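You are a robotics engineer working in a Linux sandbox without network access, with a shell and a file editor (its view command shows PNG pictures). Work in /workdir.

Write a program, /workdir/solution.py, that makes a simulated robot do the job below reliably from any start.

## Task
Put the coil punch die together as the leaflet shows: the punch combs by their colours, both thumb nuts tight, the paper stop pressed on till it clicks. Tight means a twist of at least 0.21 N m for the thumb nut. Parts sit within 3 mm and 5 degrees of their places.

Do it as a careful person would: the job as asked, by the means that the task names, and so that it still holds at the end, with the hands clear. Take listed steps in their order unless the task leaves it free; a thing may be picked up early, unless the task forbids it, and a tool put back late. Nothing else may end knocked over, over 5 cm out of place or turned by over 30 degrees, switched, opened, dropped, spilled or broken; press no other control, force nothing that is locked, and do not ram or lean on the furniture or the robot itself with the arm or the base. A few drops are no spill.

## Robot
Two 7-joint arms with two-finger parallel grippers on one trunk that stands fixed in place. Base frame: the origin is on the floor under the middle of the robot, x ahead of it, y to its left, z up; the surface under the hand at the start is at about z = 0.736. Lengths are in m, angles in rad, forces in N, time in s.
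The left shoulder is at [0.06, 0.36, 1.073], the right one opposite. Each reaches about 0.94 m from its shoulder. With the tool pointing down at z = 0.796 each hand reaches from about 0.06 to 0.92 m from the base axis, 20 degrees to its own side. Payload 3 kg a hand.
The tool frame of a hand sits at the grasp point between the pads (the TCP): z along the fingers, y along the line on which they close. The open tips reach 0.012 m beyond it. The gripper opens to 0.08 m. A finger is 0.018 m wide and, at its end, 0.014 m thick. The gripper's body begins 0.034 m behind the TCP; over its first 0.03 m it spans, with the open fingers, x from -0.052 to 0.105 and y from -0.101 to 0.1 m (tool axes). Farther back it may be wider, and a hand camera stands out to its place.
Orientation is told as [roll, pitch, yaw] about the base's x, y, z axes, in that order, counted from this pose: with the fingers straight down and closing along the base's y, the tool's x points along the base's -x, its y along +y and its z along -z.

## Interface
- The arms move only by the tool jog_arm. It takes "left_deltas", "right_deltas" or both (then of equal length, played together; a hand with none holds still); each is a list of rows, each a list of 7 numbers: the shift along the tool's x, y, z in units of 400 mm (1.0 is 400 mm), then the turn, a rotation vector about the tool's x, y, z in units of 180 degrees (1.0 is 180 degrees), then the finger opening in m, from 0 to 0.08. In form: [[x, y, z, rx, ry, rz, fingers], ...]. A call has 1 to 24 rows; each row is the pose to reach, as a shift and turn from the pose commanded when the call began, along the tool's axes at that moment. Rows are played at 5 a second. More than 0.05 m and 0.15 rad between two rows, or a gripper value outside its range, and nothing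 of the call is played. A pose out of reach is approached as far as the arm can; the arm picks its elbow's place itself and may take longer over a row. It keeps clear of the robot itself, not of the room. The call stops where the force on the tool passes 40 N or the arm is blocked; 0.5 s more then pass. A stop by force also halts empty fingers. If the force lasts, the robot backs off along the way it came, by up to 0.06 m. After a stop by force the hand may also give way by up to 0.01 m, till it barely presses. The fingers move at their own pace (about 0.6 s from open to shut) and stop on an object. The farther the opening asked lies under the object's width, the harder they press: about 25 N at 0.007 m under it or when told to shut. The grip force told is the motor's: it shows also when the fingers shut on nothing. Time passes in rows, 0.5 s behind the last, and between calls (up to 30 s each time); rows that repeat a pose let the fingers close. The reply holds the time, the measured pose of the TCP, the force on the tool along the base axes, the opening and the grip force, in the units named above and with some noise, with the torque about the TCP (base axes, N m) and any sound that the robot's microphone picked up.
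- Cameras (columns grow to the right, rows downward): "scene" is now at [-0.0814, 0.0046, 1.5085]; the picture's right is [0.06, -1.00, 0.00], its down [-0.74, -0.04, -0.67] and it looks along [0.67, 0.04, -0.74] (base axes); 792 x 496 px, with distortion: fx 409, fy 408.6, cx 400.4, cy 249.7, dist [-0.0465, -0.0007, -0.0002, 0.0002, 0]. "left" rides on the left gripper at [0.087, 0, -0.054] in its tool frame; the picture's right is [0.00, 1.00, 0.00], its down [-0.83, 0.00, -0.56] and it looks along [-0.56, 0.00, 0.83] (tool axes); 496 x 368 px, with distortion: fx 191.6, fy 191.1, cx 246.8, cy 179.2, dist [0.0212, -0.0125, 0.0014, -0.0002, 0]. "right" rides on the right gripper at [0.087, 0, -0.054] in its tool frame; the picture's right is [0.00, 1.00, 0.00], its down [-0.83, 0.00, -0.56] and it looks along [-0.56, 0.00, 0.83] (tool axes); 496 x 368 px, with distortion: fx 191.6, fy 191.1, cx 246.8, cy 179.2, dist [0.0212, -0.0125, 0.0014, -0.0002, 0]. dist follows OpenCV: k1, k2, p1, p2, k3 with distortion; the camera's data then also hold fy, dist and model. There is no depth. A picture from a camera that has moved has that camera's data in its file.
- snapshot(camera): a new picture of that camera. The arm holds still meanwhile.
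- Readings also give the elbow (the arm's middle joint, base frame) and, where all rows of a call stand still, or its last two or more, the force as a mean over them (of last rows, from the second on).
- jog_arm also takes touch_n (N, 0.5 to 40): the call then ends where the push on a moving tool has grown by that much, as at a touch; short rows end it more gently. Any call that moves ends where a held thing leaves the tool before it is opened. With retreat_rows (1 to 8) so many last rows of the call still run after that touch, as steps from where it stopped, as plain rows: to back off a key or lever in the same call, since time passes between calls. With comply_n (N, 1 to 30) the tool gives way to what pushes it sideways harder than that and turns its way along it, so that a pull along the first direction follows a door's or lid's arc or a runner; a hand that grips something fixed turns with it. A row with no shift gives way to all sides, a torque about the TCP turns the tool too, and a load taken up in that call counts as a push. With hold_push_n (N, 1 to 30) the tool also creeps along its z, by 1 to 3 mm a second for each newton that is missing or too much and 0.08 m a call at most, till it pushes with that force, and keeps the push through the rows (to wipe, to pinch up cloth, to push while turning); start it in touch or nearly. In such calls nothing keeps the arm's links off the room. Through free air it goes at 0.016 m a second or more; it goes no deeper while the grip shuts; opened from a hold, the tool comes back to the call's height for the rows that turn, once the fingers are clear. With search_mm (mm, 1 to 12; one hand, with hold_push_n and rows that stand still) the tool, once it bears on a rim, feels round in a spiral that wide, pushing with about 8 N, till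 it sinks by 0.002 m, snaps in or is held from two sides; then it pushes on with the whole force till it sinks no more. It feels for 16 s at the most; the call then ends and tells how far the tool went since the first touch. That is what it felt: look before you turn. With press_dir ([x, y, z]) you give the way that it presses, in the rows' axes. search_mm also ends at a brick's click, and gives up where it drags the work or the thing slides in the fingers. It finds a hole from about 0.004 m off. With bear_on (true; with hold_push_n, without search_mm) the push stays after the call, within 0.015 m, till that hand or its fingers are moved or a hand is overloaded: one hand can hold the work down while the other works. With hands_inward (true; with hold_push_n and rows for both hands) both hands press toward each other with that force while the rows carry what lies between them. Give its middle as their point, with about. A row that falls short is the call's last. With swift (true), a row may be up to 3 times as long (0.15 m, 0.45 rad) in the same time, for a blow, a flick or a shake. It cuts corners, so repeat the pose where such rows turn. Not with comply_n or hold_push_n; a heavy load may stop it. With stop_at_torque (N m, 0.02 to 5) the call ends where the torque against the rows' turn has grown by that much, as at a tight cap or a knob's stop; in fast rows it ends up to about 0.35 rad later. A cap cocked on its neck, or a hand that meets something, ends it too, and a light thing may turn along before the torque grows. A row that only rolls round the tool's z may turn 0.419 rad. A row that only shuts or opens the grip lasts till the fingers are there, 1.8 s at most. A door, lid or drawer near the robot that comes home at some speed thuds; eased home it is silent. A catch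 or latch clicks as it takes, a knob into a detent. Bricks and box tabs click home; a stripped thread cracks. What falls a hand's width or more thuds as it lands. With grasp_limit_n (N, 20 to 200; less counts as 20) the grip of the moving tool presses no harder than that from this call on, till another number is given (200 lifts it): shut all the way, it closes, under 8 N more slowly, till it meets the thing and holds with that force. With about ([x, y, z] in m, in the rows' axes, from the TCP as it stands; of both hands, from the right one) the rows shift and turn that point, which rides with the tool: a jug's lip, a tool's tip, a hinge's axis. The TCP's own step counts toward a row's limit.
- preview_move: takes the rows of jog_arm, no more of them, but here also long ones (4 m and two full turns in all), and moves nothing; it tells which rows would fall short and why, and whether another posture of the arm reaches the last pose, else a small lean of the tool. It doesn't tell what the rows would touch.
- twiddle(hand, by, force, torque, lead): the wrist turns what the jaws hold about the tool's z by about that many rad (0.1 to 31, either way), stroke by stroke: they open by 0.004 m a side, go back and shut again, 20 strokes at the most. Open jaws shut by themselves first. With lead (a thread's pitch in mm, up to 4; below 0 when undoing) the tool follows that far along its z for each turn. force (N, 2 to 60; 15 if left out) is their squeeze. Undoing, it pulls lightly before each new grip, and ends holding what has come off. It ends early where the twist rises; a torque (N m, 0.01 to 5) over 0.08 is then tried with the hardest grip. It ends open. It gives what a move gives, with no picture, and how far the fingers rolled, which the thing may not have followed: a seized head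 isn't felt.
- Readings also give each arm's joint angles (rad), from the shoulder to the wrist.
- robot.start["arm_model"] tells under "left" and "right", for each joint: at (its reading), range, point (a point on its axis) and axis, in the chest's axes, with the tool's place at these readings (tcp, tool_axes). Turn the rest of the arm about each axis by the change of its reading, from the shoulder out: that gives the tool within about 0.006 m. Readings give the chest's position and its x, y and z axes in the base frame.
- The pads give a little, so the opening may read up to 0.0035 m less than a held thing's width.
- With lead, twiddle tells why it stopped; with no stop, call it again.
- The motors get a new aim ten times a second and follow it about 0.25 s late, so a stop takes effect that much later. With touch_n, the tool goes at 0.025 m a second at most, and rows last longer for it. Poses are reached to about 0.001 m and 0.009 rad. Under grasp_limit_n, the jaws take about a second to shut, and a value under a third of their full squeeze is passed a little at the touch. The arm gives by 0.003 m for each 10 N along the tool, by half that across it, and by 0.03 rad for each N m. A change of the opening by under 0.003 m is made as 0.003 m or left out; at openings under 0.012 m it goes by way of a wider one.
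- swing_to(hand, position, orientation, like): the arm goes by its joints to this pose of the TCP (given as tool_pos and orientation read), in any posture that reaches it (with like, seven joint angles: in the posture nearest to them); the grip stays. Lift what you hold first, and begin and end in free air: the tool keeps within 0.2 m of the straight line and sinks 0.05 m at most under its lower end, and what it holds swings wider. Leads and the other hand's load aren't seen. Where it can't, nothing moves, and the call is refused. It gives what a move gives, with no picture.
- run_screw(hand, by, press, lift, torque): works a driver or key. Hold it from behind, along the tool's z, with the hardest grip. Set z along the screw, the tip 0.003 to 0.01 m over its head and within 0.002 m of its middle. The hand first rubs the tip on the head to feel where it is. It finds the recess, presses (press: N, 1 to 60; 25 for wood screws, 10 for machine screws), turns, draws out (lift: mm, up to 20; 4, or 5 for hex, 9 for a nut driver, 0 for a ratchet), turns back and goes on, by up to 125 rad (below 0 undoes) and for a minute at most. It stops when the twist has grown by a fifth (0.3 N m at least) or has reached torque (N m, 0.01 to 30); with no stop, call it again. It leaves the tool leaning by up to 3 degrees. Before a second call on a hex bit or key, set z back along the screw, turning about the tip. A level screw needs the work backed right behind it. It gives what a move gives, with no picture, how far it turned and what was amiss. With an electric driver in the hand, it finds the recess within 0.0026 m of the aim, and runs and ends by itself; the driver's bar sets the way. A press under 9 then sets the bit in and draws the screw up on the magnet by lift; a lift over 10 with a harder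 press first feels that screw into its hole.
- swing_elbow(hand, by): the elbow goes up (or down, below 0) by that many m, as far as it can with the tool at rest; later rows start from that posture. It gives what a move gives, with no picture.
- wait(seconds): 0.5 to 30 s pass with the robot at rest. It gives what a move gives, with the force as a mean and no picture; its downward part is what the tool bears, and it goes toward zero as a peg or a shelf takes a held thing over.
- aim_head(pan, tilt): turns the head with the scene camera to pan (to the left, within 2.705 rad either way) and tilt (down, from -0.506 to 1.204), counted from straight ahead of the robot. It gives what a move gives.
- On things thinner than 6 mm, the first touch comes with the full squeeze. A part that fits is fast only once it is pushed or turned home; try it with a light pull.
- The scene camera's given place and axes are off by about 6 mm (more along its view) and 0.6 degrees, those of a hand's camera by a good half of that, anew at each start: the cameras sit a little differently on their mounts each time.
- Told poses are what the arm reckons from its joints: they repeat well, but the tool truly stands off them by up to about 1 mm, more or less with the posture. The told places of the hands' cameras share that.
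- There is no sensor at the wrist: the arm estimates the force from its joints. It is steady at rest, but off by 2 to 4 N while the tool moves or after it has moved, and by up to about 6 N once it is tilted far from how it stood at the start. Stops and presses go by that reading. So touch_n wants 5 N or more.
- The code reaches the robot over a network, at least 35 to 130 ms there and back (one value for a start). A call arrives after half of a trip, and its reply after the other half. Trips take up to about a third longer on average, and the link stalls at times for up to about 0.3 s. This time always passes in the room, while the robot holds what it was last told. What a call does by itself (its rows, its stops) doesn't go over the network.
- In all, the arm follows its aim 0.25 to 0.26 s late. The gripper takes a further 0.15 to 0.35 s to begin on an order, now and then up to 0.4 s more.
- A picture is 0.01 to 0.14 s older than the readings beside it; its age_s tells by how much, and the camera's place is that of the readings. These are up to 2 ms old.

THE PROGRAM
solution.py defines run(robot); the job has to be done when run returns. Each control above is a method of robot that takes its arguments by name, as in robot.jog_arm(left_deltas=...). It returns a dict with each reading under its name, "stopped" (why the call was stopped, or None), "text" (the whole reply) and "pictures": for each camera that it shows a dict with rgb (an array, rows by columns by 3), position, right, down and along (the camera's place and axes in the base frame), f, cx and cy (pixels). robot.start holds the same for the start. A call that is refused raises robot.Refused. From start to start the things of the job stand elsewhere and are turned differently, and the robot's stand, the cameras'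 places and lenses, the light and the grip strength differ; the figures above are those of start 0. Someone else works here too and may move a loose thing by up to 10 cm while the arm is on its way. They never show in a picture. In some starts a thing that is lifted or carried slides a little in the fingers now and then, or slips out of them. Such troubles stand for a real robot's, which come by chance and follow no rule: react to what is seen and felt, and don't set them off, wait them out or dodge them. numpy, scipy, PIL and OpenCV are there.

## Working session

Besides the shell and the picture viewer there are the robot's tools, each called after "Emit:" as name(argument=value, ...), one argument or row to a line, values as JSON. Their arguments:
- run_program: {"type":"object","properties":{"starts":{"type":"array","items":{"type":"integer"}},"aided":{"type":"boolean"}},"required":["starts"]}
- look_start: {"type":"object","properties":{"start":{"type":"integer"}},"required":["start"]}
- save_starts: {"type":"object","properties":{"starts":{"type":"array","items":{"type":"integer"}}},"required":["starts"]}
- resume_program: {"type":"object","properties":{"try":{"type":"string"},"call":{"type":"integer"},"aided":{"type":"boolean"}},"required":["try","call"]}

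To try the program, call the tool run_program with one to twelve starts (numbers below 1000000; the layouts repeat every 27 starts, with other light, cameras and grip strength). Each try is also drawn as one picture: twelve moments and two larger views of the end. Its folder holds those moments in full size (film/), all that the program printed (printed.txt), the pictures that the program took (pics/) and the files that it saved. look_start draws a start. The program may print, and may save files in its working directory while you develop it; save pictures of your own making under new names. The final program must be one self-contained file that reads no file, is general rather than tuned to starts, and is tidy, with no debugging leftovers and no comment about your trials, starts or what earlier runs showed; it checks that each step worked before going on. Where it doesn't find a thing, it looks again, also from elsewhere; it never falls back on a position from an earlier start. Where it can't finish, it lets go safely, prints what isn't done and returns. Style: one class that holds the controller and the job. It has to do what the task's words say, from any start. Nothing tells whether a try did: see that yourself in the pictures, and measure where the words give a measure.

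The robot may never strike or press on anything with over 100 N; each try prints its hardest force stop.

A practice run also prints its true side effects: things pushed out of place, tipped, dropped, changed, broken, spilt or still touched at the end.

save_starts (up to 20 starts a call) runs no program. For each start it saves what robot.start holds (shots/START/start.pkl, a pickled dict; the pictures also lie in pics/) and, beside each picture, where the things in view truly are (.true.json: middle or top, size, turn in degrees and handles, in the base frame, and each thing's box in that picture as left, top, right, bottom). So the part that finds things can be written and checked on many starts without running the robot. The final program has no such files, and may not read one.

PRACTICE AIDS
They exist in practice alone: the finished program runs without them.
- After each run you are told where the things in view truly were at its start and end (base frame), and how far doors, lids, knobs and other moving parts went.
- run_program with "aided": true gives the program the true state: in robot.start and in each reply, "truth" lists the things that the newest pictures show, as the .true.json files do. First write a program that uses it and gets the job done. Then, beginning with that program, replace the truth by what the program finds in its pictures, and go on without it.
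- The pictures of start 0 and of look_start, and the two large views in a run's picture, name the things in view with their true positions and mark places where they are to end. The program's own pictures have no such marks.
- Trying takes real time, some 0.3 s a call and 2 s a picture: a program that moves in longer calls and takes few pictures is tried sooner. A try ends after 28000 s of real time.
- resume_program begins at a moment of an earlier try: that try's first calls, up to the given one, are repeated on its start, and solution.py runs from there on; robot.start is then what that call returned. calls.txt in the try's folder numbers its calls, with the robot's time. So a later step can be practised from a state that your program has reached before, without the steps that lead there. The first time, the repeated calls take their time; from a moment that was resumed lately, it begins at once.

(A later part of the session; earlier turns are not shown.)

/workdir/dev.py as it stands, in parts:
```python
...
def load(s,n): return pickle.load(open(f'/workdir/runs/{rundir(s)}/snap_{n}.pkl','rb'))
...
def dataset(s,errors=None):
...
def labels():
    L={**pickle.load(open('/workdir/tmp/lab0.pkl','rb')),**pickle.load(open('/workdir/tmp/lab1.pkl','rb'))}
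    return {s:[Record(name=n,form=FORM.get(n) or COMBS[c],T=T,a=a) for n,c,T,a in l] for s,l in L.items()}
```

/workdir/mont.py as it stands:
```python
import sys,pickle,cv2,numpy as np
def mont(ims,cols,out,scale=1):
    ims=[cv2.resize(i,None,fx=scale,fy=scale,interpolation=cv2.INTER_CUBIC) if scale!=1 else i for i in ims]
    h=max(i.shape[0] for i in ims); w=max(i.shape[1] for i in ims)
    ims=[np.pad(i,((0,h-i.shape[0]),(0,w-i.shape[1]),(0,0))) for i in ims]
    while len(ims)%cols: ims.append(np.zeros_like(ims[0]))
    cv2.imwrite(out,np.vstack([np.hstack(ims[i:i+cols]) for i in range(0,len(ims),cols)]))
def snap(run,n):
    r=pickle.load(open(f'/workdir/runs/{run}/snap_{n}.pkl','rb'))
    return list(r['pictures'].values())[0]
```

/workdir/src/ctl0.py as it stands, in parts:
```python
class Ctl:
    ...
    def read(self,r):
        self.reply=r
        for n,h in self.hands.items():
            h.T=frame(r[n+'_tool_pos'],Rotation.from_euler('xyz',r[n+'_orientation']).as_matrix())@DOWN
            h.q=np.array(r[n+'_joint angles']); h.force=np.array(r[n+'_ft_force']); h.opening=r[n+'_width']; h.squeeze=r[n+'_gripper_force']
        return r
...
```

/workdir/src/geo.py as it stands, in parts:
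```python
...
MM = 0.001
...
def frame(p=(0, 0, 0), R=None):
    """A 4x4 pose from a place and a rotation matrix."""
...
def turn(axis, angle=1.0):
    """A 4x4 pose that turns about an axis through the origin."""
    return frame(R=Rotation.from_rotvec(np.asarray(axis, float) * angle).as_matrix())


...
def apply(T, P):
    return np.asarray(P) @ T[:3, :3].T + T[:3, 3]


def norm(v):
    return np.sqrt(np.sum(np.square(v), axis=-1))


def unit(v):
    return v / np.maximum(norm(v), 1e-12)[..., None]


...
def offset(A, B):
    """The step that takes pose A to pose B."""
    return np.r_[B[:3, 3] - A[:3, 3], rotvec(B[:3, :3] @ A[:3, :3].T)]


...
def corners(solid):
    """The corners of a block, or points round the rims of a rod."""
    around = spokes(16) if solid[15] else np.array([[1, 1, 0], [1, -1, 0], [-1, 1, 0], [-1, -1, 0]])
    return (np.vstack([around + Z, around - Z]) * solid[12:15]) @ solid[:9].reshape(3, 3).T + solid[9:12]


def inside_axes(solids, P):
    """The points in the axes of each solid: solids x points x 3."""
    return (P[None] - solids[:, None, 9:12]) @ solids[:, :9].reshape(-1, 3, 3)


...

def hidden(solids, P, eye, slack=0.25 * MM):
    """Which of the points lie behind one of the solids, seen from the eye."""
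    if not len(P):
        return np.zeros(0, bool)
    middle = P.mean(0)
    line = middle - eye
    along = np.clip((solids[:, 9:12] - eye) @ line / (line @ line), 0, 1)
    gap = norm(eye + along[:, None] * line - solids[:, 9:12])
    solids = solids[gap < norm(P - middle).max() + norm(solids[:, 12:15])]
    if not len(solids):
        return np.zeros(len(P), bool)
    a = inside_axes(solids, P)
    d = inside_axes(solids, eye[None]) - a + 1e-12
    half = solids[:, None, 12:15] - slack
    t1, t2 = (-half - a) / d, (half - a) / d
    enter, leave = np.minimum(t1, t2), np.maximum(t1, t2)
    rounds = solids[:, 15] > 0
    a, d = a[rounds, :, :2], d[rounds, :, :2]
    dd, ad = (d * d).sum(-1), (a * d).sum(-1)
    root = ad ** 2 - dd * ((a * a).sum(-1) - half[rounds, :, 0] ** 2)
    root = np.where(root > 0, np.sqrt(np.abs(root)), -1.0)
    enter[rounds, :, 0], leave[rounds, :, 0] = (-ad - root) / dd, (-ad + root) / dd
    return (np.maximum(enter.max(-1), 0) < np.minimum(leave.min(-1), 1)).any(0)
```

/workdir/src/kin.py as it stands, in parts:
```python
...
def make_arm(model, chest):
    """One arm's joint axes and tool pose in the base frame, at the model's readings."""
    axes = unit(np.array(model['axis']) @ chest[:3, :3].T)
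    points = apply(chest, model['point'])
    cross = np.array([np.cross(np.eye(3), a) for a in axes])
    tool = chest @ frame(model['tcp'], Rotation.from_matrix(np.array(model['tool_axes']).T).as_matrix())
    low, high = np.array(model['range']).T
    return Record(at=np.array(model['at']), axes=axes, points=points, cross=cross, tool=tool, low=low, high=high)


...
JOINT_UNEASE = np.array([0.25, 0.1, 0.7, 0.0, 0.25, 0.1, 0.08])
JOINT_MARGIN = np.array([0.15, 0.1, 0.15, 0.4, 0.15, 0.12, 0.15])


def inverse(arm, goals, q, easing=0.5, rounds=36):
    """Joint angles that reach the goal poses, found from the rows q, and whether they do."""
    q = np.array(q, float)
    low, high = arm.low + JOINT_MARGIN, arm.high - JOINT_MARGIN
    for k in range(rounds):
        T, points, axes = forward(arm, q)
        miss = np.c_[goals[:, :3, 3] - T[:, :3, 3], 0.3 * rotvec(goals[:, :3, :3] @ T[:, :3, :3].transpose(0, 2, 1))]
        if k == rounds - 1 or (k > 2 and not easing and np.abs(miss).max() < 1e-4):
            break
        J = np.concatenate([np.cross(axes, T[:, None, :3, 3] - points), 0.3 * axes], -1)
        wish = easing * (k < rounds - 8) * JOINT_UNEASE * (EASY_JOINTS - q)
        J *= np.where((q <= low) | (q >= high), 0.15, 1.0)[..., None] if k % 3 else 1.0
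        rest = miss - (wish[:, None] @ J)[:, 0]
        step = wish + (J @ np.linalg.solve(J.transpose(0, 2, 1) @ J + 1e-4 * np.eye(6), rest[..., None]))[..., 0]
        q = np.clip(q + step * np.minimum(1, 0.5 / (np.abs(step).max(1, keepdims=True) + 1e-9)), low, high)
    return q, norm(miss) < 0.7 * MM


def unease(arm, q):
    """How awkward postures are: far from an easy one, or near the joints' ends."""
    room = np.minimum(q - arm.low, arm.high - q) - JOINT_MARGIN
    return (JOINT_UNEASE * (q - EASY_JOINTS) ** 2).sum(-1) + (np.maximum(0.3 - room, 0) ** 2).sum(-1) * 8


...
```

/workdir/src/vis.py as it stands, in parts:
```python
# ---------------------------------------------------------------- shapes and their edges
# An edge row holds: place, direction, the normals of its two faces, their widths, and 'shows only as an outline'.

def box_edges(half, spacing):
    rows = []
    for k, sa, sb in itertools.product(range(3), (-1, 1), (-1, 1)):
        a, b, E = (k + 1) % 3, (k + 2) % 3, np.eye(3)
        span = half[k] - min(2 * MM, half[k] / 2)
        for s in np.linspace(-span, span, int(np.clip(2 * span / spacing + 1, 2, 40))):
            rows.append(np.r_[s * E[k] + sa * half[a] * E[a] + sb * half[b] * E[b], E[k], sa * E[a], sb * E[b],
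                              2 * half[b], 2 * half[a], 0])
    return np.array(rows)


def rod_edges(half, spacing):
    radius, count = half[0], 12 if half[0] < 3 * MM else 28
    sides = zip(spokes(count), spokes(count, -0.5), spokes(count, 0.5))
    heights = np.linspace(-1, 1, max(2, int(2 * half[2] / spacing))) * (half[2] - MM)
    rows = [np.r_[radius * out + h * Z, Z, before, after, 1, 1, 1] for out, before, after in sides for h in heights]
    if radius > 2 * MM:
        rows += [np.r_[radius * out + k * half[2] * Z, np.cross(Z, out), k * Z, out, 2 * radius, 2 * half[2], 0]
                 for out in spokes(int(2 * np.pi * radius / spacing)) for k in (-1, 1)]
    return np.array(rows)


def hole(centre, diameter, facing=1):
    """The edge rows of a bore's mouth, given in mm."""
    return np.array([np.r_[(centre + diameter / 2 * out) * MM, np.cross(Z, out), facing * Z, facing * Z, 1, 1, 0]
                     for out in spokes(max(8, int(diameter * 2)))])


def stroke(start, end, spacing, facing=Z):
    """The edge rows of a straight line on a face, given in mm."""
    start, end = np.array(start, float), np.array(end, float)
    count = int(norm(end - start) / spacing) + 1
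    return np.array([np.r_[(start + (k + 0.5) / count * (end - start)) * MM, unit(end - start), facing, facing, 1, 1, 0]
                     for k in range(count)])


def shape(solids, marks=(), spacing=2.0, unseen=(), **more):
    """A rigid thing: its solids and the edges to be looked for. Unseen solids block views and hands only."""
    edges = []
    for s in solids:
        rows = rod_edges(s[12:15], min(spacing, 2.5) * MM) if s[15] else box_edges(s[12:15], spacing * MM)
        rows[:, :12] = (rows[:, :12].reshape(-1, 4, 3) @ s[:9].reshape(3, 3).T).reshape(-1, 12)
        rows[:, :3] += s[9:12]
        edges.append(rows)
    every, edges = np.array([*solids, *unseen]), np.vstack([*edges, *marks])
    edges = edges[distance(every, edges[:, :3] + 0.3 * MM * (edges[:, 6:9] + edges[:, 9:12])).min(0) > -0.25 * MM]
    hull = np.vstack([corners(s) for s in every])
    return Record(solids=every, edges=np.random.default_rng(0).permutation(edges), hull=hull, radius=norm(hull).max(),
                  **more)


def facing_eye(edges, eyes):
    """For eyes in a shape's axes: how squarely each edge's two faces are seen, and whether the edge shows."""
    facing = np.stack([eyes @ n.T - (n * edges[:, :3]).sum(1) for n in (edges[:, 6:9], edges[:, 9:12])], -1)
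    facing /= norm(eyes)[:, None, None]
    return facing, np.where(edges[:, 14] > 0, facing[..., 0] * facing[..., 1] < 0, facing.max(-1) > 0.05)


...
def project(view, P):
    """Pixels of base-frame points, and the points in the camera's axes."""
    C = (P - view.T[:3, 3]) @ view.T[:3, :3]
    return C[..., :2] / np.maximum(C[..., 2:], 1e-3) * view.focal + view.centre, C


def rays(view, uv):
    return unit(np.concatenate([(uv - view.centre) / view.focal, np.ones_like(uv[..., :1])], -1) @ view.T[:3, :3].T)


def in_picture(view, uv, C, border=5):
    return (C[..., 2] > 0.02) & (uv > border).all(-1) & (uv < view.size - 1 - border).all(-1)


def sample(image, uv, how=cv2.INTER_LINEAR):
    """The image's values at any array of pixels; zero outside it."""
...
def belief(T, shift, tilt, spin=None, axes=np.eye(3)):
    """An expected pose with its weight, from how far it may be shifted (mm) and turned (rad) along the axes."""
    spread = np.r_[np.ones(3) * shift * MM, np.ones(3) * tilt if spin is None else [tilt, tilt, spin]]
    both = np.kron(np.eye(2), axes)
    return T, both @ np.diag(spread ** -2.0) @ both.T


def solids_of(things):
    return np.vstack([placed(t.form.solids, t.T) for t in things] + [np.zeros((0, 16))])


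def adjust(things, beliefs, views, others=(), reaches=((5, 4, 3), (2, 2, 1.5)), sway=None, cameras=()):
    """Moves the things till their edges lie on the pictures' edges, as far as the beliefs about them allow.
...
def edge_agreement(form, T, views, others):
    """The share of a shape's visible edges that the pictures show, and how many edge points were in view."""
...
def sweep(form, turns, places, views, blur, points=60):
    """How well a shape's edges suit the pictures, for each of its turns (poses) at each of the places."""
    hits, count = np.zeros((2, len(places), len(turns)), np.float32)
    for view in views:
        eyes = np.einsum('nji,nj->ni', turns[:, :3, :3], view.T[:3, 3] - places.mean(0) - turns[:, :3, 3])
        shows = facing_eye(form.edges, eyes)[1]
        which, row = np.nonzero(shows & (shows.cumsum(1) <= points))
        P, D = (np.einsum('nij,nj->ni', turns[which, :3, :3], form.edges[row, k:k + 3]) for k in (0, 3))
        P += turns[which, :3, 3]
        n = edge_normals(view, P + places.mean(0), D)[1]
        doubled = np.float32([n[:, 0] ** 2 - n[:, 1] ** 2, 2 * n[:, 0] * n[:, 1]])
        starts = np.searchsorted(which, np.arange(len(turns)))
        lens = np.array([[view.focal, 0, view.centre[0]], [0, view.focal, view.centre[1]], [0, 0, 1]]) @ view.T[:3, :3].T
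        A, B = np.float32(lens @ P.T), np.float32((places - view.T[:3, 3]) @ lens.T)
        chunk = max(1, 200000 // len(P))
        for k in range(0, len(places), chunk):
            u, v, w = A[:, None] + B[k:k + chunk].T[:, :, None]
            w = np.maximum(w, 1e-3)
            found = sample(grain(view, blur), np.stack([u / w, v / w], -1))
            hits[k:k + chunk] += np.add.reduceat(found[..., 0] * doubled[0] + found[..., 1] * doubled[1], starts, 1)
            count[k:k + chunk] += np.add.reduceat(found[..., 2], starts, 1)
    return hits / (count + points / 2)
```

```bash
cd /workdir && python - <<'EOF'
s=open('src/geo.py').read()
a=s.index("def hidden(")
s=s[:a]+'''def first_hits(solids, eye, P, slack=0.0):
    """The share of the way from the eye to each point at which it enters a solid; infinite where it doesn't."""
    if not len(P):
        return np.zeros(0)
    line = P.mean(0) - eye
    along = np.clip((solids[:, 9:12] - eye) @ line / (line @ line), 0, 1)
    gap = norm(eye + along[:, None] * line - solids[:, 9:12])
    solids = solids[gap < norm(P - eye - line).max() + norm(solids[:, 12:15])]
    start = inside_axes(solids, eye[None])
    way = inside_axes(solids, P) - start + 1e-12
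    half = np.maximum(solids[:, None, 12:15] - slack, 0.1 * MM)
    t1, t2 = (-half - start) / way, (half - start) / way
    enter, leave = np.minimum(t1, t2), np.maximum(t1, t2)
    rounds = solids[:, 15] > 0
    a, d = start[rounds, :, :2], way[rounds, :, :2]
    dd, ad = (d * d).sum(-1), (a * d).sum(-1)
    root = ad ** 2 - dd * ((a * a).sum(-1) - half[rounds, :, 0] ** 2)
    root = np.where(root > 0, np.sqrt(np.abs(root)), -1.0)
    enter[rounds, :, 0], leave[rounds, :, 0] = (-ad - root) / dd, (-ad + root) / dd
    enter, leave = np.maximum(enter.max(-1), 0), leave.min(-1)
    return np.where(enter < leave, enter, np.inf).min(0, initial=np.inf)


def hidden(solids, P, eye, slack=0.25 * MM):
    """Which of the points lie behind one of the solids, seen from the eye."""
    return first_hits(solids, eye, P, slack) < 1


# ---------------------------------------------------------------- the table top as a map of heights

MAP_CORNER = np.array([0.25, -0.7])
MAP_CELLS = np.array([900, 1550])


def cells_of(P):
    """The index of the 1 mm map cell under each point."""
    ij = np.clip((P[..., :2] - MAP_CORNER) / MM + 0.5, 0, MAP_CELLS - 1).astype(np.int32)
    return ij[..., 0], ij[..., 1]


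def height_map(solids, table):
    """The height of the topmost surface in each map cell."""
    heights = np.full(MAP_CELLS, table, np.float32)
    for s in solids:
        (i0, i1), (j0, j1) = ((k.min(), k.max() + 1) for k in cells_of(corners(s)))
        P = np.stack(np.meshgrid(np.arange(i0, i1) * MM + MAP_CORNER[0], np.arange(j0, j1) * MM + MAP_CORNER[1],
                                 indexing='ij'), -1)
        P = np.c_[P.reshape(-1, 2), np.full(P.size // 2, s[11])]
        tops = s[11] + 100 * (1 - first_hits(s[None], s[9:12] + 100 * Z, P)).reshape(i1 - i0, j1 - j0)
        heights[i0:i1, j0:j1] = np.maximum(heights[i0:i1, j0:j1], tops)
    return heights


def widened(heights, radius):
    """The map with all that stands on it grown sideways by a radius in mm."""
    return cv2.dilate(heights, cv2.getStructuringElement(cv2.MORPH_ELLIPSE, (2 * radius + 1,) * 2))
'''
open('src/geo.py','w').write(s)
s=open('src/kin.py').read()
s=s.replace("JOINT_MARGIN = np.array([0.15, 0.1, 0.15, 0.4, 0.15, 0.12, 0.15])\n","")
s=s.replace("    low, high = np.array(model['range']).T\n","    low, high = np.array(model['range']).T + [[0.15, 0.1, 0.15, 0.35, 0.15, 0.12, 0.15], [-0.12] * 7]\n")
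s=s.replace("    low, high = arm.low + JOINT_MARGIN, arm.high - JOINT_MARGIN\n","    low, high = arm.low, arm.high\n")
s=s.replace("np.minimum(q - arm.low, arm.high - q) - JOINT_MARGIN","np.minimum(q - arm.low, arm.high - q)")
open('src/kin.py','w').write(s)
EOF
cat > src/find.py <<'EOF'


# ---------------------------------------------------------------- finding things

ANY = (-999, -998, 998, 999)
COLOURS = {  # hue, saturation and brightness: each counts fully between its middle numbers
    'green': ((122, 137, 153, 163), (0.15, 0.3, 1, 2), (0.1, 0.25, 0.85, 1.2)),
    'wood': ((8, 18, 39, 47), (0.22, 0.33, 0.56, 0.68), (0.2, 0.4, 9, 10)),
    'orange': ((7, 14, 25, 32), (0.48, 0.62, 1, 2), (0.15, 0.35, 9, 10)),
    'blue': ((204, 214, 240, 260), (0.3, 0.45, 1, 2), (0.15, 0.3, 9, 10)),
    'yellow': ((30, 39, 52, 65), (0.5, 0.63, 1, 2), (0.25, 0.5, 9, 10)),
    'red': ((-25, -10, 8, 15), (0.35, 0.52, 1, 2), (0.2, 0.4, 9, 10)),
    'gold': ((27, 34, 48, 60), (0.5, 0.62, 1, 2), (0.25, 0.5, 9, 10)),
    'black': (ANY, (-1, 0, 0.35, 0.55), (-1, 0, 0.33, 0.55)),
    'slate': (ANY, (-1, 0, 0.2, 0.35), (0.05, 0.15, 0.55, 0.9)),
    'steel': (ANY, (-1, 0, 0.1, 0.22), (0.35, 0.6, 9, 10)),
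    'white': (ANY, (-1, 0, 0.11, 0.2), (0.55, 0.85, 9, 10))}

SEARCH = {  # in mm: the grid's step, the radius that shows the colour, the radius tried, the heights of the middle
    'leaflet': (10, 70, 150, 135, 135), 'board': (8, 60, 90, 5, 5), 'rack': (8, 50, 90, 5, 5),
    'shoe': (6, 25, 80, 9, 9), 'plate': (4, 10, 90, 5, 15), 'pan': (4, 8, 50, 8, 14),
    'comb': (3, 5, 7, 7, 36), 'ring': (3, 9, 7, 2, 13), 'sleeve': (3, 7, 7, 9, 15), 'nut': (3, 9, 8, 5, 16),
    'stop': (3, 7, 10, 9, 19)}
FIXTURES = ('leaflet', 'board', 'rack', 'shoe')


def likeness(view, colour):
    """A map of how much each pixel has the colour, with a second channel for where the picture is clear."""
    if colour not in view.maps:
        hsv = cv2.cvtColor(view.rgb, cv2.COLOR_RGB2HSV)
        hsv[..., 0] -= 360 * (hsv[..., 0] > 300)
        like = np.prod([np.interp(hsv[..., k], ends, (0, 1, 1, 0)) for k, ends in enumerate(COLOURS[colour])], 0)
        view.maps[colour] = np.float32(np.dstack([like * view.clear, view.clear]))
    return view.maps[colour]


def colour_votes(views, colour, P, solids):
    """How well each point shows the colour in the pictures where none of the solids hides it."""
    total = np.zeros((len(P), 2), np.float32)
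    for view in views:
        eye = view.T[:3, 3]
        uv, C = project(view, P)
        inside = np.flatnonzero(in_picture(view, uv, C))
        if len(inside) < 8000:
            inside = inside[~hidden(solids, P[inside], eye)]
        else:
            coarse = np.stack(np.meshgrid(*[np.arange(0, k + 5, 5.0) for k in view.size]), -1)
            depth = first_hits(solids, eye, eye + 2 * rays(view, coarse).reshape(-1, 3)).reshape(coarse.shape[:2])
            inside = inside[norm(C[inside]) < 2 * depth[tuple(np.int32(uv[inside, ::-1] / 5 + 0.5).T)] + 3 * MM]
        total[inside] += sample(likeness(view, colour), uv[inside]) * np.minimum(0.3 / norm(C[inside]), 1)[:, None]
    return total[:, 0] / (total[:, 1] + 0.12)


def colour_patches(form, views, known, table, region, count):
    """Where the thing's colour shows most: for each patch, the places where the thing's middle may be."""
    step, core, tried, lowest, highest = np.array(SEARCH[form.kind]) * MM
    solids = solids_of(known)
    heights = height_map(solids, table)
    grid = np.stack(np.meshgrid(*[np.arange(a, b, step) for a, b in zip(*region)], indexing='ij'), -1)
    floor = heights[cells_of(grid)]
    if form.kind in FIXTURES:
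        levels, fits = np.array([table + lowest]), (floor < table + 5 * MM)[None]
    else:
        near = np.ones((2 * round(min(form.radius, 0.06) * 0.7 / step) + 1,) * 2)
        levels = table + np.arange(lowest, 50 * MM, 4 * MM)
        fits = ((levels[:, None, None] > floor + MM)
                & (levels[:, None, None] < cv2.dilate(np.minimum(floor, table + 38 * MM), near) + highest + 2 * MM))
    P = np.stack(np.broadcast_arrays(grid[..., 0], grid[..., 1], levels[:, None, None]), -1)
    votes = np.zeros(fits.shape, np.float32)
    votes[fits] = colour_votes(views, form.colour, P[fits], solids)
    blurred = [np.array([cv2.GaussianBlur(v, (0, 0), width / step) for v in votes])
               for width in (0.6 * core, 1.2 * form.radius)]
    worth = (blurred[0] - (form.kind not in FIXTURES) * blurred[1]) * fits
    for _ in range(count):
        peak = np.unravel_index(worth.argmax(), worth.shape)
        if worth[peak] < 0.08:
            return
        apart = norm((P - P[peak])[..., :2])
        patch = (apart <= tried) & (worth > 0.55 * worth[peak]) & (np.abs(P[..., 2] - P[peak][2]) < 9 * MM)
        yield P[patch][np.argsort(-worth[patch])[:900]]
        worth[apart < 1.6 * tried] = 0


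def orientations(form, leaning):
    """The turns in which a thing is looked for: those in which it rests on a level surface, or any."""
    if form.kind in FIXTURES + ('plate', 'pan'):
        half = np.pi if form.kind in ('rack', 'plate', 'pan') else 2 * np.pi
        rolls = {'pan': (np.pi / 2, np.pi, -np.pi / 2), 'plate': (-0.25, 0.25)}.get(form.kind, (0,)) if leaning else (0,)
        slopes = (-0.1, 0.1) * (leaning and form.kind not in FIXTURES)
        leans = [turn(X, a) for a in rolls] + [turn(Y, a) for a in slopes]
        return np.array([turn(Z, a) @ lean for a in np.arange(0, half, 0.007 / form.radius) for lean in leans])
    last = 90 if form.kind in ('ring', 'sleeve') else 180
    out = []
    for tilt in np.radians(np.arange(0, last + 1, 18 if leaning else 90)):
        spins = [0] if form.kind != 'comb' else np.arange(0, 3.1, np.pi / (9 if leaning else 2 if tilt % np.pi else 15))
        headings = np.linspace(0, 2 * np.pi, max(1, round(np.sin(tilt) * (20 if leaning else 30))), endpoint=False)
        out += [turn(Z, a) @ turn(Y, tilt) @ turn(Z, b) for a in headings for b in spins]
    return np.array(out)


def loose_belief(thing, shift=4.0):
    """A weak belief that a thing is where it was last seen; fixtures stay level."""
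    if thing.form.kind in FIXTURES:
        return belief(thing.T, [5 * shift, 5 * shift, shift / 2], 0.001, 0.1)
    return belief(thing.T, shift, 0.2)


def rating(thing, views, solids):
    """How well the pictures bear a thing out, by its edges and its colour; 0 to 1."""
    body = thing.form.solids[0]
    inner = apply(thing.T, body[9:12] + (corners(body) - body[9:12]) * np.array([[[0.72]], [[0.55]]])).reshape(-1, 3)
    coloured = colour_votes(views, thing.form.colour, inner, solids).mean()
    return edge_agreement(thing.form, thing.T, views, solids)[0] * min(1, 0.35 + coloured)


def best_views(views, point, solids, count):
    """The nearest views that show a point."""
    showing = [v for v in views if sample(v.clear, project(v, point[None])[0])[0] > 0.5
               and project(v, point)[1][2] > 0.02 and not hidden(solids, point[None] + 4 * MM * Z, v.T[:3, 3])[0]]
    return sorted(showing, key=lambda v: norm(v.T[:3, 3] - point) / v.focal)[:count]


def likeliest(form, places, views, known, leaning):
    """The pose at one of these places that the pictures bear out best, as a thing with its rating."""
    solids, middle = solids_of(known), form.solids[0, 9:12]
    views = best_views(views, places[0], solids, 5)
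    turns = orientations(form, leaning) @ frame(-middle)
    places = places[:max(20, 60000 // len(turns))]
    scores = sweep(form, turns, places, views, 1.6 if form.kind in FIXTURES else 1.0)
    found = []
    for _ in range(5):
        i, j = np.unravel_index(scores.argmax(), scores.shape)
        thing = Record(form=form, T=frame(places[i]) @ turns[j])
        adjust([thing], [loose_belief(thing)], views, known, ((4, 3), (2, 1.5)) if form.radius > 0.05 else ((2.5, 2, 1.5),))
        thing.rating = rating(thing, views, solids)
        found.append(thing)
        alike = norm((turns[:, :3, :3] - turns[j, :3, :3]).reshape(-1, 9)) < min(0.02 / form.radius, 0.55)
        scores[np.ix_(norm(places - places[i]) < 2.5 * SEARCH[form.kind][0] * MM, alike)] = -1
    return max(found, key=lambda t: t.rating)


def detect(form, count, views, known, table, region):
    """The likeliest things of this shape in the region, the best first."""
    found = []
    for places in colour_patches(form, views, known, table, region, count + 3):
        thing = likeliest(form, places, views, known, False)
        if form.kind not in FIXTURES and 0.1 < thing.rating < 0.55:
            thing = max(thing, likeliest(form, places, views, known, True), key=lambda t: t.rating)
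        found.append(thing)
    found.sort(key=lambda t: -t.rating)
    return [t for k, t in enumerate(found)
            if all(norm(t.T[:3, 3] - o.T[:3, 3]) > 0.014 for o in found[:k])]
EOF
cat > tmp/d1.py <<'EOF'
exec(open('/workdir/dev.py').read())
big=pickle.load(open('tmp/big.pkl','rb')); L=labels()
REG=np.array([[.33,-.55],[1.02,.72]])
def err(t,T):
    o=offset(t.T,T); return norm(o[:3])*1000
for s in range(int(sys.argv[1]),27,2):
    V,cams=dataset(s); t0=time.time(); known=[]; line=''
    for f in (LEAFLET,SHOE,BOARD,RACK):
        c=detect(f,1,[V['scene']],known,.74,REG); known.append(c[0]); T=big[s]['T'][f.kind]
        line+=' | %.0f %.0f r%.2f/%.2f'%(norm((c[0].T-T)[:2,3])*1000,np.degrees(norm(offset(c[0].T,T)[3:])),c[0].rating,c[1].rating if len(c)>1 else 0)
    print(s,line,'%.0fs'%(time.time()-t0))
EOF
export OMP_NUM_THREADS=1; time (python tmp/d1.py 0 > tmp/o0 & python tmp/d1.py 1 >tmp/o1; wait); cat tmp/o0 tmp/o1
```

```text
0  | 540 11 r0.32/0.28 | 8 0 r0.54/0.12 | 10 0 r0.41/0.15 | 9 180 r0.41/0.18 2s
2  | 226 167 r0.46/0.35 | 11 0 r0.67/0.10 | 11 0 r0.57/0.19 | 26 90 r0.30/0.18 1s
4  | 622 4 r0.33/0.32 | 12 1 r0.61/0.13 | 10 0 r0.66/0.16 | 15 0 r0.45/0.17 1s
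6  | 392 79 r0.43/0.41 | 30 1 r0.46/0.12 | 30 1 r0.43/0.15 | 14 91 r0.25/0.17 1s
8  | 574 7 r0.33/0.32 | 13 0 r0.63/0.20 | 18 0 r0.35/0.15 | 12 0 r0.32/0.15 2s
10  | 500 177 r0.28/0.26 | 16 1 r0.61/0.16 | 17 1 r0.65/0.19 | 16 1 r0.47/0.14 2s
12  | 538 62 r0.33/0.25 | 11 0 r0.54/0.14 | 43 90 r0.37/0.18 | 39 91 r0.27/0.25 2s
14  | 541 40 r0.36/0.30 | 21 1 r0.52/0.12 | 27 180 r0.26/0.11 | 50 90 r0.24/0.12 2s
16  | 630 5 r0.37/0.32 | 10 0 r0.68/0.14 | 11 0 r0.53/0.12 | 10 0 r0.34/0.12 1s
18  | 540 53 r0.34/0.29 | 19 0 r0.53/0.14 | 15 180 r0.31/0.13 | 12 101 r0.14/0.11 1s
20  | 612 174 r0.30/0.25 | 27 0 r0.53/0.22 | 62 94 r0.17/0.13 | 62 90 r0.28/0.22 1s
22  | 492 175 r0.32/0.24 | 5 1 r0.60/0.13 | 7 0 r0.57/0.17 | 8 180 r0.47/0.16 1s
24  | 482 160 r0.29/0.26 | 4 0 r0.68/0.15 | 6 179 r0.31/0.18 | 3 180 r0.53/0.12 1s
26  | 117 1 r0.52/0.32 | 9 1 r0.32/0.06 | 8 1 r0.51/0.21 | 50 89 r0.21/0.16 1s
1  | 13 1 r0.48/0.30 | 10 1 r0.54/0.14 | 8 0 r0.30/0.16 | 23 90 r0.23/0.16 2s
3  | 407 87 r0.44/0.33 | 17 0 r0.61/0.10 | 16 0 r0.66/0.18 | 20 0 r0.53/0.16 2s
5  | 95 1 r0.26/0.21 | 17 0 r0.65/0.19 | 16 0 r0.65/0.21 | 22 0 r0.43/0.14 2s
7  | 376 102 r0.41/0.37 | 13 0 r0.54/0.12 | 15 0 r0.60/0.19 | 5 91 r0.25/0.15 1s
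9  | 532 60 r0.35/0.34 | 15 0 r0.52/0.13 | 18 0 r0.42/0.19 | 49 93 r0.22/0.13 2s
11  | 723 179 r0.55/0.31 | 26 1 r0.47/0.14 | 28 0 r0.45/0.18 | 49 94 r0.28/0.11 1s
13  | 204 1 r0.39/0.37 | 26 0 r0.65/0.10 | 27 0 r0.54/0.10 | 12 89 r0.22/0.18 1s
15  | 700 173 r0.33/0.32 | 12 1 r0.56/0.14 | 66 91 r0.30/0.24 | 19 0 r0.38/0.21 1s
17  | 570 2 r0.37/0.29 | 5 1 r0.59/0.15 | 10 1 r0.41/0.22 | 20 91 r0.22/0.17 1s
19  | 617 143 r0.39/0.34 | 4 1 r0.56/0.16 | 3 1 r0.61/0.10 | 55 90 r0.18/0.12 2s
21  | 5 1 r0.54/0.25 | 4 0 r0.55/0.12 | 7 0 r0.57/0.14 | 18 88 r0.37/0.19 1s
23  | 467 58 r0.38/0.34 | 22 0 r0.64/0.10 | 24 0 r0.53/0.18 | 26 180 r0.41/0.15 2s
25  | 152 174 r0.32/0.25 | 30 1 r0.42/0.15 | 65 91 r0.29/0.12 | 32 91 r0.21/0.15 1s
real	0m32.602s
user	1m1.080s
sys	0m0.990s
```

```bash
cd /workdir && python - <<'EOF'
s=open('src/find.py').read()
s=s.replace("'leaflet': (10, 70, 150, 135, 135)","'leaflet': (12, 70, 200, 135, 135)")
s=s.replace("    places = places[:max(20, 60000 // len(turns))]\n    scores = sweep(form, turns, places, views, 1.6 if form.kind in FIXTURES else 1.0)",
"    places = places[:max(20, 90000 // len(turns))]\n    scores = sweep(form, turns, places, views, *((2.5, 120) if form.kind in FIXTURES else (1.0, 60)))")
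s=s.replace("""        return np.array([turn(Z, a) @ lean for a in np.arange(0, half, 0.007 / form.radius) for lean in leans])""",
"""        headings = np.arange(*((-0.6, 0.6) if form.kind == 'leaflet' else (0, half)), 0.007 / form.radius)
        return np.array([turn(Z, a) @ lean for a in headings for lean in leans])""")
s=s.replace("""        solids, middle""","""        solids, middle""")
s=s.replace("    views = best_views(views, places[0], solids, 5)","    views = best_views(views, places[0], solids, 8 if form.kind in FIXTURES else 5)")
open('src/find.py','w').write(s)
EOF
cat > tmp/d2.py <<'EOF'
exec(open('/workdir/dev.py').read())
big=pickle.load(open('tmp/big.pkl','rb')); L=labels()
REG=np.array([[.33,-.55],[1.08,.72]])
def turnerr(t,T):
    if t.form.kind in('ring','sleeve'): return np.degrees(np.arccos(min(1,abs(t.T[:3,2]@T[:3,2]))))
    if t.form.kind=='nut': return np.degrees(np.arccos(min(1,t.T[:3,2]@T[:3,2])))
    fl=[np.eye(4),turn(Z,np.pi)]+([turn(X,np.pi),turn(Y,np.pi)] if t.form.kind=='plate' else [])
    return min(np.degrees(norm(offset(t.T@f,T)[3:])) for f in fl)
S=[int(a) for a in sys.argv[2:]] or range(27); res={}
for s in S[int(sys.argv[1])::2]:
    V,cams=dataset(s,big[s]['E']); t0=time.time(); known=[]; line=''; vs=list(V.values()); z=big[s]['T']['shoe'][2,3]; low=1; high=0
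    for f in (SHOE,LEAFLET,BOARD,RACK):
        c=detect(f,1,vs,known,z,REG); known.append(c[0]); T=big[s]['T'][f.kind]
        if norm((c[0].T-T)[:2,3])>.004 or turnerr(c[0],T)>2 or c[0].rating<.35: line+=' | %s %.0f %.0f r%.2f'%(f.kind,norm((c[0].T-T)[:2,3])*1000,turnerr(c[0],T),c[0].rating)
    t1=time.time()
    for f,n in ((DIE_PLATE,1),(GUIDE_PLATE,1),(TOP_BAR,1),(PAN,1),(COMBS['blue'],2),(COMBS['red'],1),(COMBS['yellow'],2),(SLEEVE,2),(RING,2),(STOP,1),(NUT,2)):
        c=detect(f,n,vs,known,z,REG); known+=c[:n]
        if len(c)>n and c[n].rating>.35: line+=' | (%s false %.2f)'%(f.kind,c[n].rating)
        if len(c)<n: line+=' | %s %s MISSING'%(f.kind,f.colour)
        for t in c[:n]:
            if f is STOP: line+=' | stop %.2f'%t.rating; continue
            l=min([l for l in L[s] if l.form is f],key=lambda l:norm((l.T-t.T)[:3,3])); e=norm((l.T-t.T)[:3,3])*1000
            if e>2 or turnerr(t,l.T)>8 or t.rating<.4: line+=' | %s %s %.0fmm %.0fdeg r%.2f'%(f.kind,f.colour,e,turnerr(t,l.T),t.rating)
    print(s,'%.0f+%.0fs'%(t1-t0,time.time()-t1),line)
    pickle.dump([(t.form.kind,t.form.colour,t.T,t.rating) for t in known],open(f'tmp/det{s}.pkl','wb'))
EOF
export OMP_NUM_THREADS=1; time (python tmp/d2.py 0 > tmp/o0 & python tmp/d2.py 1 >tmp/o1; wait); cat tmp/o0 tmp/o1
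```

```text
0 8+34s  | leaflet 327 1 r0.25 | plate slate 12mm 0deg r0.53 | plate gold 6mm 1deg r0.57 | pan orange 6mm 0deg r0.66 | stop 0.61 | nut steel 328mm 130deg r0.29
2 8+34s  | leaflet 211 1 r0.64 | rack 29 89 r0.18 | (plate false 0.40) | (pan false 0.47) | pan orange 12mm 3deg r0.54 | comb blue 15mm 58deg r0.32 | ring gold 4mm 1deg r0.43 | stop 0.59 | nut steel 84mm 77deg r0.28
4 7+33s  | shoe 5 0 r0.33 | leaflet 200 2 r0.28 | (pan false 0.43) | comb yellow 0mm 180deg r0.35 | (sleeve false 0.50) | (stop false 0.40) | stop 0.55
6 8+34s  | shoe 6 0 r0.30 | leaflet 140 1 r0.31 | plate slate 25mm 2deg r0.43 | (pan false 0.43) | pan orange 11mm 1deg r0.65 | comb red 1mm 68deg r0.58 | (sleeve false 0.38) | (stop false 0.39) | stop 0.42 | nut steel 361mm 130deg r0.33
8 8+34s  | leaflet 6 1 r0.40 | (plate false 0.37) | plate slate 25mm 1deg r0.44 | plate gold 12mm 0deg r0.61 | (plate false 0.36) | (pan false 0.40) | comb yellow 663mm 111deg r0.40 | comb yellow 663mm 81deg r0.33 | (stop false 0.36) | stop 0.58
10 7+33s  | shoe 11 0 r0.28 | leaflet 211 2 r0.27 | plate slate 6mm 2deg r0.51 | (pan false 0.52) | pan orange 6mm 2deg r0.56 | (ring false 0.37) | stop 0.60 | nut steel 364mm 116deg r0.27
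12 8+32s  | leaflet 177 0 r0.28 | plate gold 6mm 0deg r0.63 | (pan false 0.50) | comb blue 15mm 4deg r0.27 | stop 0.54
1 8+36s  | rack 3 90 r0.19 | (pan false 0.60) | pan orange 10mm 0deg r0.67 | comb blue 0mm 179deg r0.36 | comb yellow 860mm 153deg r0.25 | ring gold 5mm 8deg r0.37 | ring gold 182mm 85deg r0.23 | stop 0.35 | nut steel 377mm 36deg r0.32
3 8+33s  | leaflet 207 1 r0.25 | rack 8 1 r0.28 | comb red 35mm 107deg r0.33 | comb yellow 618mm 94deg r0.22 | (stop false 0.45) | stop 0.60 | nut steel 293mm 65deg r0.28 | nut steel 334mm 66deg r0.26
5 7+35s  | plate slate 19mm 0deg r0.50 | (plate false 0.35) | comb yellow 541mm 87deg r0.20 | comb yellow 665mm 70deg r0.19 | (sleeve false 0.47) | ring gold 361mm 58deg r0.28 | ring gold 496mm 48deg r0.25 | stop 0.33 | nut steel 730mm 91deg r0.35 | nut steel 751mm 83deg r0.26Traceback (most recent call last):
  File "/workdir/tmp/d2.py", line 13, in <module>
    c=detect(f,1,vs,known,z,REG); known.append(c[0]); T=big[s]['T'][f.kind]
  File "/workdir/src/find.py", line 147, in detect
    thing = likeliest(form, places, views, known, False)
  File "/workdir/src/find.py", line 130, in likeliest
    scores = sweep(form, turns, places, views, *((2.5, 120) if form.kind in FIXTURES else (1.0, 60)))
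  File "/workdir/src/vis.py", line 262, in sweep
    hits[k:k + chunk] += np.add.reduceat(found[..., 0] * doubled[0] + found[..., 1] * doubled[1], starts, 1)
                         ~~~~~~~~~~~~~~~^^^^^^^^^^^^^^^^^^^^^^^^^^^^^^^^^^^^^^^^^^^^^^^^^^^^^^^^^^^^^^^^^^^^
IndexError: index 4680 out-of-bounds in add.reduceat [0, 4680)
Traceback (most recent call last):
  File "/workdir/tmp/d2.py", line 13, in <module>
    c=detect(f,1,vs,known,z,REG); known.append(c[0]); T=big[s]['T'][f.kind]
  File "/workdir/src/find.py", line 147, in detect
    thing = likeliest(form, places, views, known, False)
  File "/workdir/src/find.py", line 130, in likeliest
    scores = sweep(form, turns, places, views, *((2.5, 120) if form.kind in FIXTURES else (1.0, 60)))
  File "/workdir/src/vis.py", line 262, in sweep
    hits[k:k + chunk] += np.add.reduceat(found[..., 0] * doubled[0] + found[..., 1] * doubled[1], starts, 1)
                         ~~~~~~~~~~~~~~~^^^^^^^^^^^^^^^^^^^^^^^^^^^^^^^^^^^^^^^^^^^^^^^^^^^^^^^^^^^^^^^^^^^^
IndexError: index 6360 out-of-bounds in add.reduceat [0, 6360)

real	4m56.675s
user	7m2.706s
sys	0m4.053s
```

```bash
cd /workdir && python - <<'EOF'
s=open('src/vis.py').read()
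s=s.replace("""# An edge row holds: place, direction, the normals of its two faces, their widths, and 'shows only as an outline'.""",
"""# An edge row holds: place, direction, the normals of its two faces, their widths, 'shows only as an outline',
# and how telling the point is for a first search.""")
s=s.replace("""        for s in np.linspace(-span, span, int(np.clip(2 * span / spacing + 1, 2, 40))):
            rows.append(np.r_[s * E[k] + sa * half[a] * E[a] + sb * half[b] * E[b], E[k], sa * E[a], sb * E[b],
                              2 * half[b], 2 * half[a], 0])""","""        count = int(np.clip(2 * span / spacing + 1, 2, 40))
        rows += [np.r_[s * E[k] + sa * half[a] * E[a] + sb * half[b] * E[b], E[k], sa * E[a], sb * E[b],
                       2 * half[b], 2 * half[a], 0, count ** -0.7] for s in np.linspace(-span, span, count)]""")
s=s.replace("Z, before, after, 1, 1, 1] for out, before, after in sides for h in heights]","Z, before, after, 1, 1, 1, min(0.25, radius * 100)]\n            for out, before, after in sides for h in heights]")
s=s.replace("2 * radius, 2 * half[2], 0]\n","2 * radius, 2 * half[2], 0, 0.2]\n")
s=s.replace("""    return np.array([np.r_[(centre + diameter / 2 * out) * MM, np.cross(Z, out), facing * Z, facing * Z, 1, 1, 0]
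                     for out""","""    return np.array([np.r_[(centre + diameter / 2 * out) * MM, np.cross(Z, out), facing * Z, facing * Z, 1, 1, 0,
                           0.2 if diameter > 5 else 1e-4] for out""")
s=s.replace("unit(end - start), facing, facing, 1, 1, 0]\n                     for k","unit(end - start), facing, facing,\n                           1, 1, 0, 0.05] for k")
s=s.replace("""    return Record(solids=every, edges=np.random.default_rng(0).permutation(edges), hull=hull, radius=norm(hull).max(),
                  **more)""","""    order = np.argsort(np.random.default_rng(0).exponential(1 / edges[:, 15]))
    return Record(solids=every, edges=edges[order], hull=hull, radius=norm(hull).max(), **more)""")
s=s.replace("""        shows = facing_eye(form.edges, eyes)[1]
""","""        shows = facing_eye(form.edges, eyes)[1]
        shows[:, 0] |= ~shows.any(1)
""")
open('src/vis.py','w').write(s)
s=open('src/find.py').read()
s=s.replace('''def colour_patches(form, views, known, table, region, count):
    """Where the thing's colour shows most: for each patch, the places where the thing's middle may be."""
    step, core, tried, lowest, highest = np.array(SEARCH[form.kind]) * MM
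    solids = solids_of(known)
    heights = height_map(solids, table)
    grid = np.stack(np.meshgrid(*[np.arange(a, b, step) for a, b in zip(*region)], indexing='ij'), -1)
    floor = heights[cells_of(grid)]
''','''def grid_over(region, step):
    """Level grid points over a convex polygon, and which of them lie in it."""
    grid = np.stack(np.meshgrid(*[np.arange(a, b, step) for a, b in zip(region.min(0), region.max(0))], indexing='ij'), -1)
    inside = cv2.fillConvexPoly(np.zeros(grid.shape[:2], np.uint8), np.int32((region - region.min(0))[:, ::-1] / step), 1)
    return grid, inside > 0


def bare_table(views, known, table, region):
    """The points of the region where the pictures show the bare table top, on a 5 mm grid."""
    grid = grid_over(region, 5 * MM)[0]
    P = np.c_[grid.reshape(-1, 2), np.full(grid.size // 2, table)]
    solids, shoe = solids_of(known), next(t for t in known if t.form is SHOE)
    near = P[np.abs(norm(P - shoe.T[:3, 3]) - 0.15) < 0.03]
    for view in views:
        uv = project(view, near[~hidden(solids, near, view.T[:3, 3])])[0]
        tint = view.rgb / view.rgb.sum(-1, keepdims=True)
        seen = sample(tint, uv[sample(view.clear, uv) > 0.9])
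        seen = seen[seen[:, 0] < 0.32]
        like = norm(tint - np.median(seen, 0)) < 0.028 if len(seen) > 80 else None
        view.maps['table'] = np.float32(np.dstack([view.clear * (like & (view.rgb.sum(-1) > 1.2)), view.clear])
                                        if like is not None else np.zeros(tint.shape[:2] + (2,)))
    return grid, colour_votes(views, 'table', P, solids).reshape(grid.shape[:2]) > 0.45


def table_outline(grid, bare, inside):
    """The corners of the stretch of table that is joined to the point inside."""
    labels = cv2.connectedComponents(cv2.morphologyEx(np.uint8(bare), cv2.MORPH_OPEN, np.ones((4, 4))))[1]
    close = labels[(norm(grid - inside[:2]) < 0.3) & (labels > 0)]
    kept = np.flatnonzero(np.bincount(close) > 100)
    return cv2.convexHull(np.float32(grid[np.isin(labels, kept)]))[:, 0].astype(float)


def colour_patches(form, views, known, table, region, count):
    """Where the thing's colour shows most: for each patch, the places where the thing's middle may be."""
    step, core, tried, lowest, highest = np.array(SEARCH[form.kind]) * MM
    solids = solids_of(known)
    grid, inside = grid_over(region, step)
    floor = np.where(inside, height_map(solids, table)[cells_of(grid)], np.float32(table + 1))
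''')
s=s.replace("(floor < table + 5 * MM)[None]","(floor < table + 0.05)[None]")
s=s.replace("""    votes = np.zeros(fits.shape, np.float32)
""","""    if form is LEAFLET:
        yield P[fits & (P[..., 0] > 0.7)]
        return
    votes = np.zeros(fits.shape, np.float32)
""")
s=s.replace("""    views = best_views(views, places[0], solids, 8 if form.kind in FIXTURES else 5)""","""    if form is not LEAFLET:
        views = best_views(views, places[0], solids, 8 if form.kind in FIXTURES else 5)""")
s=s.replace("    places = places[:max(20, 90000 // len(turns))]\n","    places = places[:None if form is LEAFLET else max(20, 90000 // len(turns))]\n")
s=s.replace("*((2.5, 120) if form.kind in FIXTURES else (1.0, 60)))","*SWEEP.get(form.kind, (1.0, 60)))")
s=s.replace("FIXTURES = (","SWEEP = {'leaflet': (4, 40), 'board': (2.5, 100), 'rack': (2.5, 100), 'shoe': (2, 100), 'plate': (1.4, 60), 'pan': (1.4, 60)}\nFIXTURES = (")
s=s.replace("'leaflet': (12, 70, 200, 135, 135)","'leaflet': (16, 70, 200, 135, 135)")
s=s.replace("((4, 3), (2, 1.5)) if form.radius > 0.05 else","((10, 7), (4, 3), (2, 1.5)) if form.kind in FIXTURES else ((4, 3), (2, 1.5)) if form.radius > 0.05 else")
open('src/find.py','w').write(s)
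s=open('tmp/d2.py').read()
s=s.replace("REG=np.array([[.33,-.55],[1.08,.72]])","REG0=np.array([[.3,-.55],[1.1,-.55],[1.1,.75],[.3,.75]])")
s=s.replace("    for f in (SHOE,LEAFLET,BOARD,RACK):\n","    REG=REG0\n    for f in (SHOE,LEAFLET,BOARD,RACK):\n")
s=s.replace("    t1=time.time()\n","    g,b=bare_table(vs,known,z,REG); REG=table_outline(g,b,known[0].T[:3,3]); im=cv2.polylines(np.uint8(b)*128,[np.int32((REG-g[0,0])[:,::-1]/.005)],True,255); cv2.imwrite(f'tmp/tab{s}.png',im)\n    t1=time.time()\n")
s=s.replace("print(s,'%.0f+%.0fs'%(t1-t0,time.time()-t1),line)","print(s,'%.0f+%.0fs'%(t1-t0,time.time()-t1),line,flush=True)")
s=s.replace("if len(c)>n and c[n].rating>.35","if len(c)>n and c[n].rating>.45")
open('tmp/d2.py','w').write(s)
EOF
export OMP_NUM_THREADS=1; time (python -m cProfile -o tmp/prof tmp/d2.py 0 0 1 2 3 4 5 6 8 > tmp/o0 & python tmp/d2.py 1 0 1 2 3 4 5 6 8 >tmp/o1; wait); cat tmp/o0 tmp/o1; python -c "
import pstats; pstats.Stats('tmp/prof').sort_stats('cumtime').print_stats(22)" | tail -24 | cut -c1-110; python -c "
from mont import *
mont([cv2.imread(f'tmp/tab{s}.png')[::-1,::-1] for s in (0,1,2,3,4,5,6,8)],4,'tmp/a.png')"
```

```text
0 13+37s  | plate steel 12mm 0deg r0.48 | (stop false 0.51) | stop 0.61 | nut steel 281mm 70deg r0.30
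2 12+32s  | leaflet 211 1 r0.65 | rack 22 89 r0.22 | (pan false 0.47) | pan orange 11mm 3deg r0.56 | comb blue 15mm 55deg r0.38 | sleeve black 685mm 47deg r0.33 | ring gold 6mm 15deg r0.36 | stop 0.59 | nut steel 85mm 91deg r0.33
4 11+32s  | leaflet 9 1 r0.72 | comb yellow 0mm 179deg r0.38 | stop 0.55
6 11+31s  | leaflet 211 1 r0.57 | rack 46 89 r0.24 | plate slate 12mm 2deg r0.43 | (pan false 0.50) | comb red 1mm 69deg r0.56 | ring gold 2mm 10deg r0.56 | stop 0.40 | nut steel 338mm 55deg r0.34
1 12+36s  | rack 21 90 r0.21 | (pan false 0.60) | pan orange 10mm 0deg r0.67 | comb blue 0mm 178deg r0.34 | comb yellow 838mm 79deg r0.25 | ring gold 8mm 32deg r0.27 | ring gold 188mm 2deg r0.24 | stop 0.67
3 11+32s  | comb yellow 130mm 33deg r0.24 | ring gold 129mm 15deg r0.30 | stop 0.63 | nut steel 334mm 65deg r0.26 | nut steel 506mm 45deg r0.25
5 10+32s  | plate slate 25mm 1deg r0.49 | comb yellow 662mm 93deg r0.22 | comb yellow 679mm 68deg r0.21 | ring gold 413mm 48deg r0.22 | ring gold 348mm 86deg r0.21 | stop 0.37 | nut steel 730mm 91deg r0.35 | nut steel 732mm 80deg r0.29
8 11+31s  | leaflet 108 1 r0.77 | plate slate 25mm 0deg r0.43 | plate gold 12mm 0deg r0.66 | comb yellow 664mm 114deg r0.42 | comb yellow 0mm 179deg r0.35 | stop 0.57
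    384/1    0.005    0.000  182.796  182.796 {built-in method builtins.exec}
        1    0.005    0.005  182.796  182.796 tmp/d2.py:1(<module>)
       60    0.008    0.000  175.874    2.931 /workdir/src/find.py:179(detect)
      370    0.138    0.000  109.259    0.295 /workdir/src/find.py:159(likeliest)
      307    2.047    0.007   66.602    0.217 /workdir/src/find.py:87(colour_patches)
     1910    8.193    0.004   61.569    0.032 /workdir/src/find.py:38(colour_votes)
  1142487   58.617    0.000   58.617    0.000 {method 'reduce' of 'numpy.ufunc' objects}
    60866   15.057    0.000   50.950    0.001 /workdir/src/geo.py:109(first_hits)
      370    7.339    0.020   49.609    0.134 /workdir/src/vis.py:245(sweep)
     1850    2.981    0.002   44.348    0.024 /workdir/src/vis.py:182(adjust)
   158640    1.218    0.000   31.635    0.000 /workdir/src/vis.py:96(sample)
   158696   29.761    0.000   29.761    0.000 {remap}
   150234    0.078    0.000   20.498    0.000 {method 'max' of 'numpy.ndarray' objects}
    42659    5.230    0.000   19.731    0.000 /workdir/src/vis.py:115(find_edges)
    23330    1.459    0.000   19.356    0.001 /workdir/src/vis.py:66(seen_edges)
    58059    0.158    0.000   18.272    0.000 /workdir/src/geo.py:132(hidden)
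   378492    2.796    0.000   13.701    0.000 /workdir/src/geo.py:37(norm)
     1850    0.036    0.000   12.594    0.007 /workdir/src/find.py:144(rating)
   125153    0.065    0.000   12.557    0.000 {method 'min' of 'numpy.ndarray' objects}
    25137    1.966    0.000   11.323    0.000 /workdir/src/vis.py:59(facing_eye)


real	3m2.944s
user	5m54.921s
sys	0m3.655s
```

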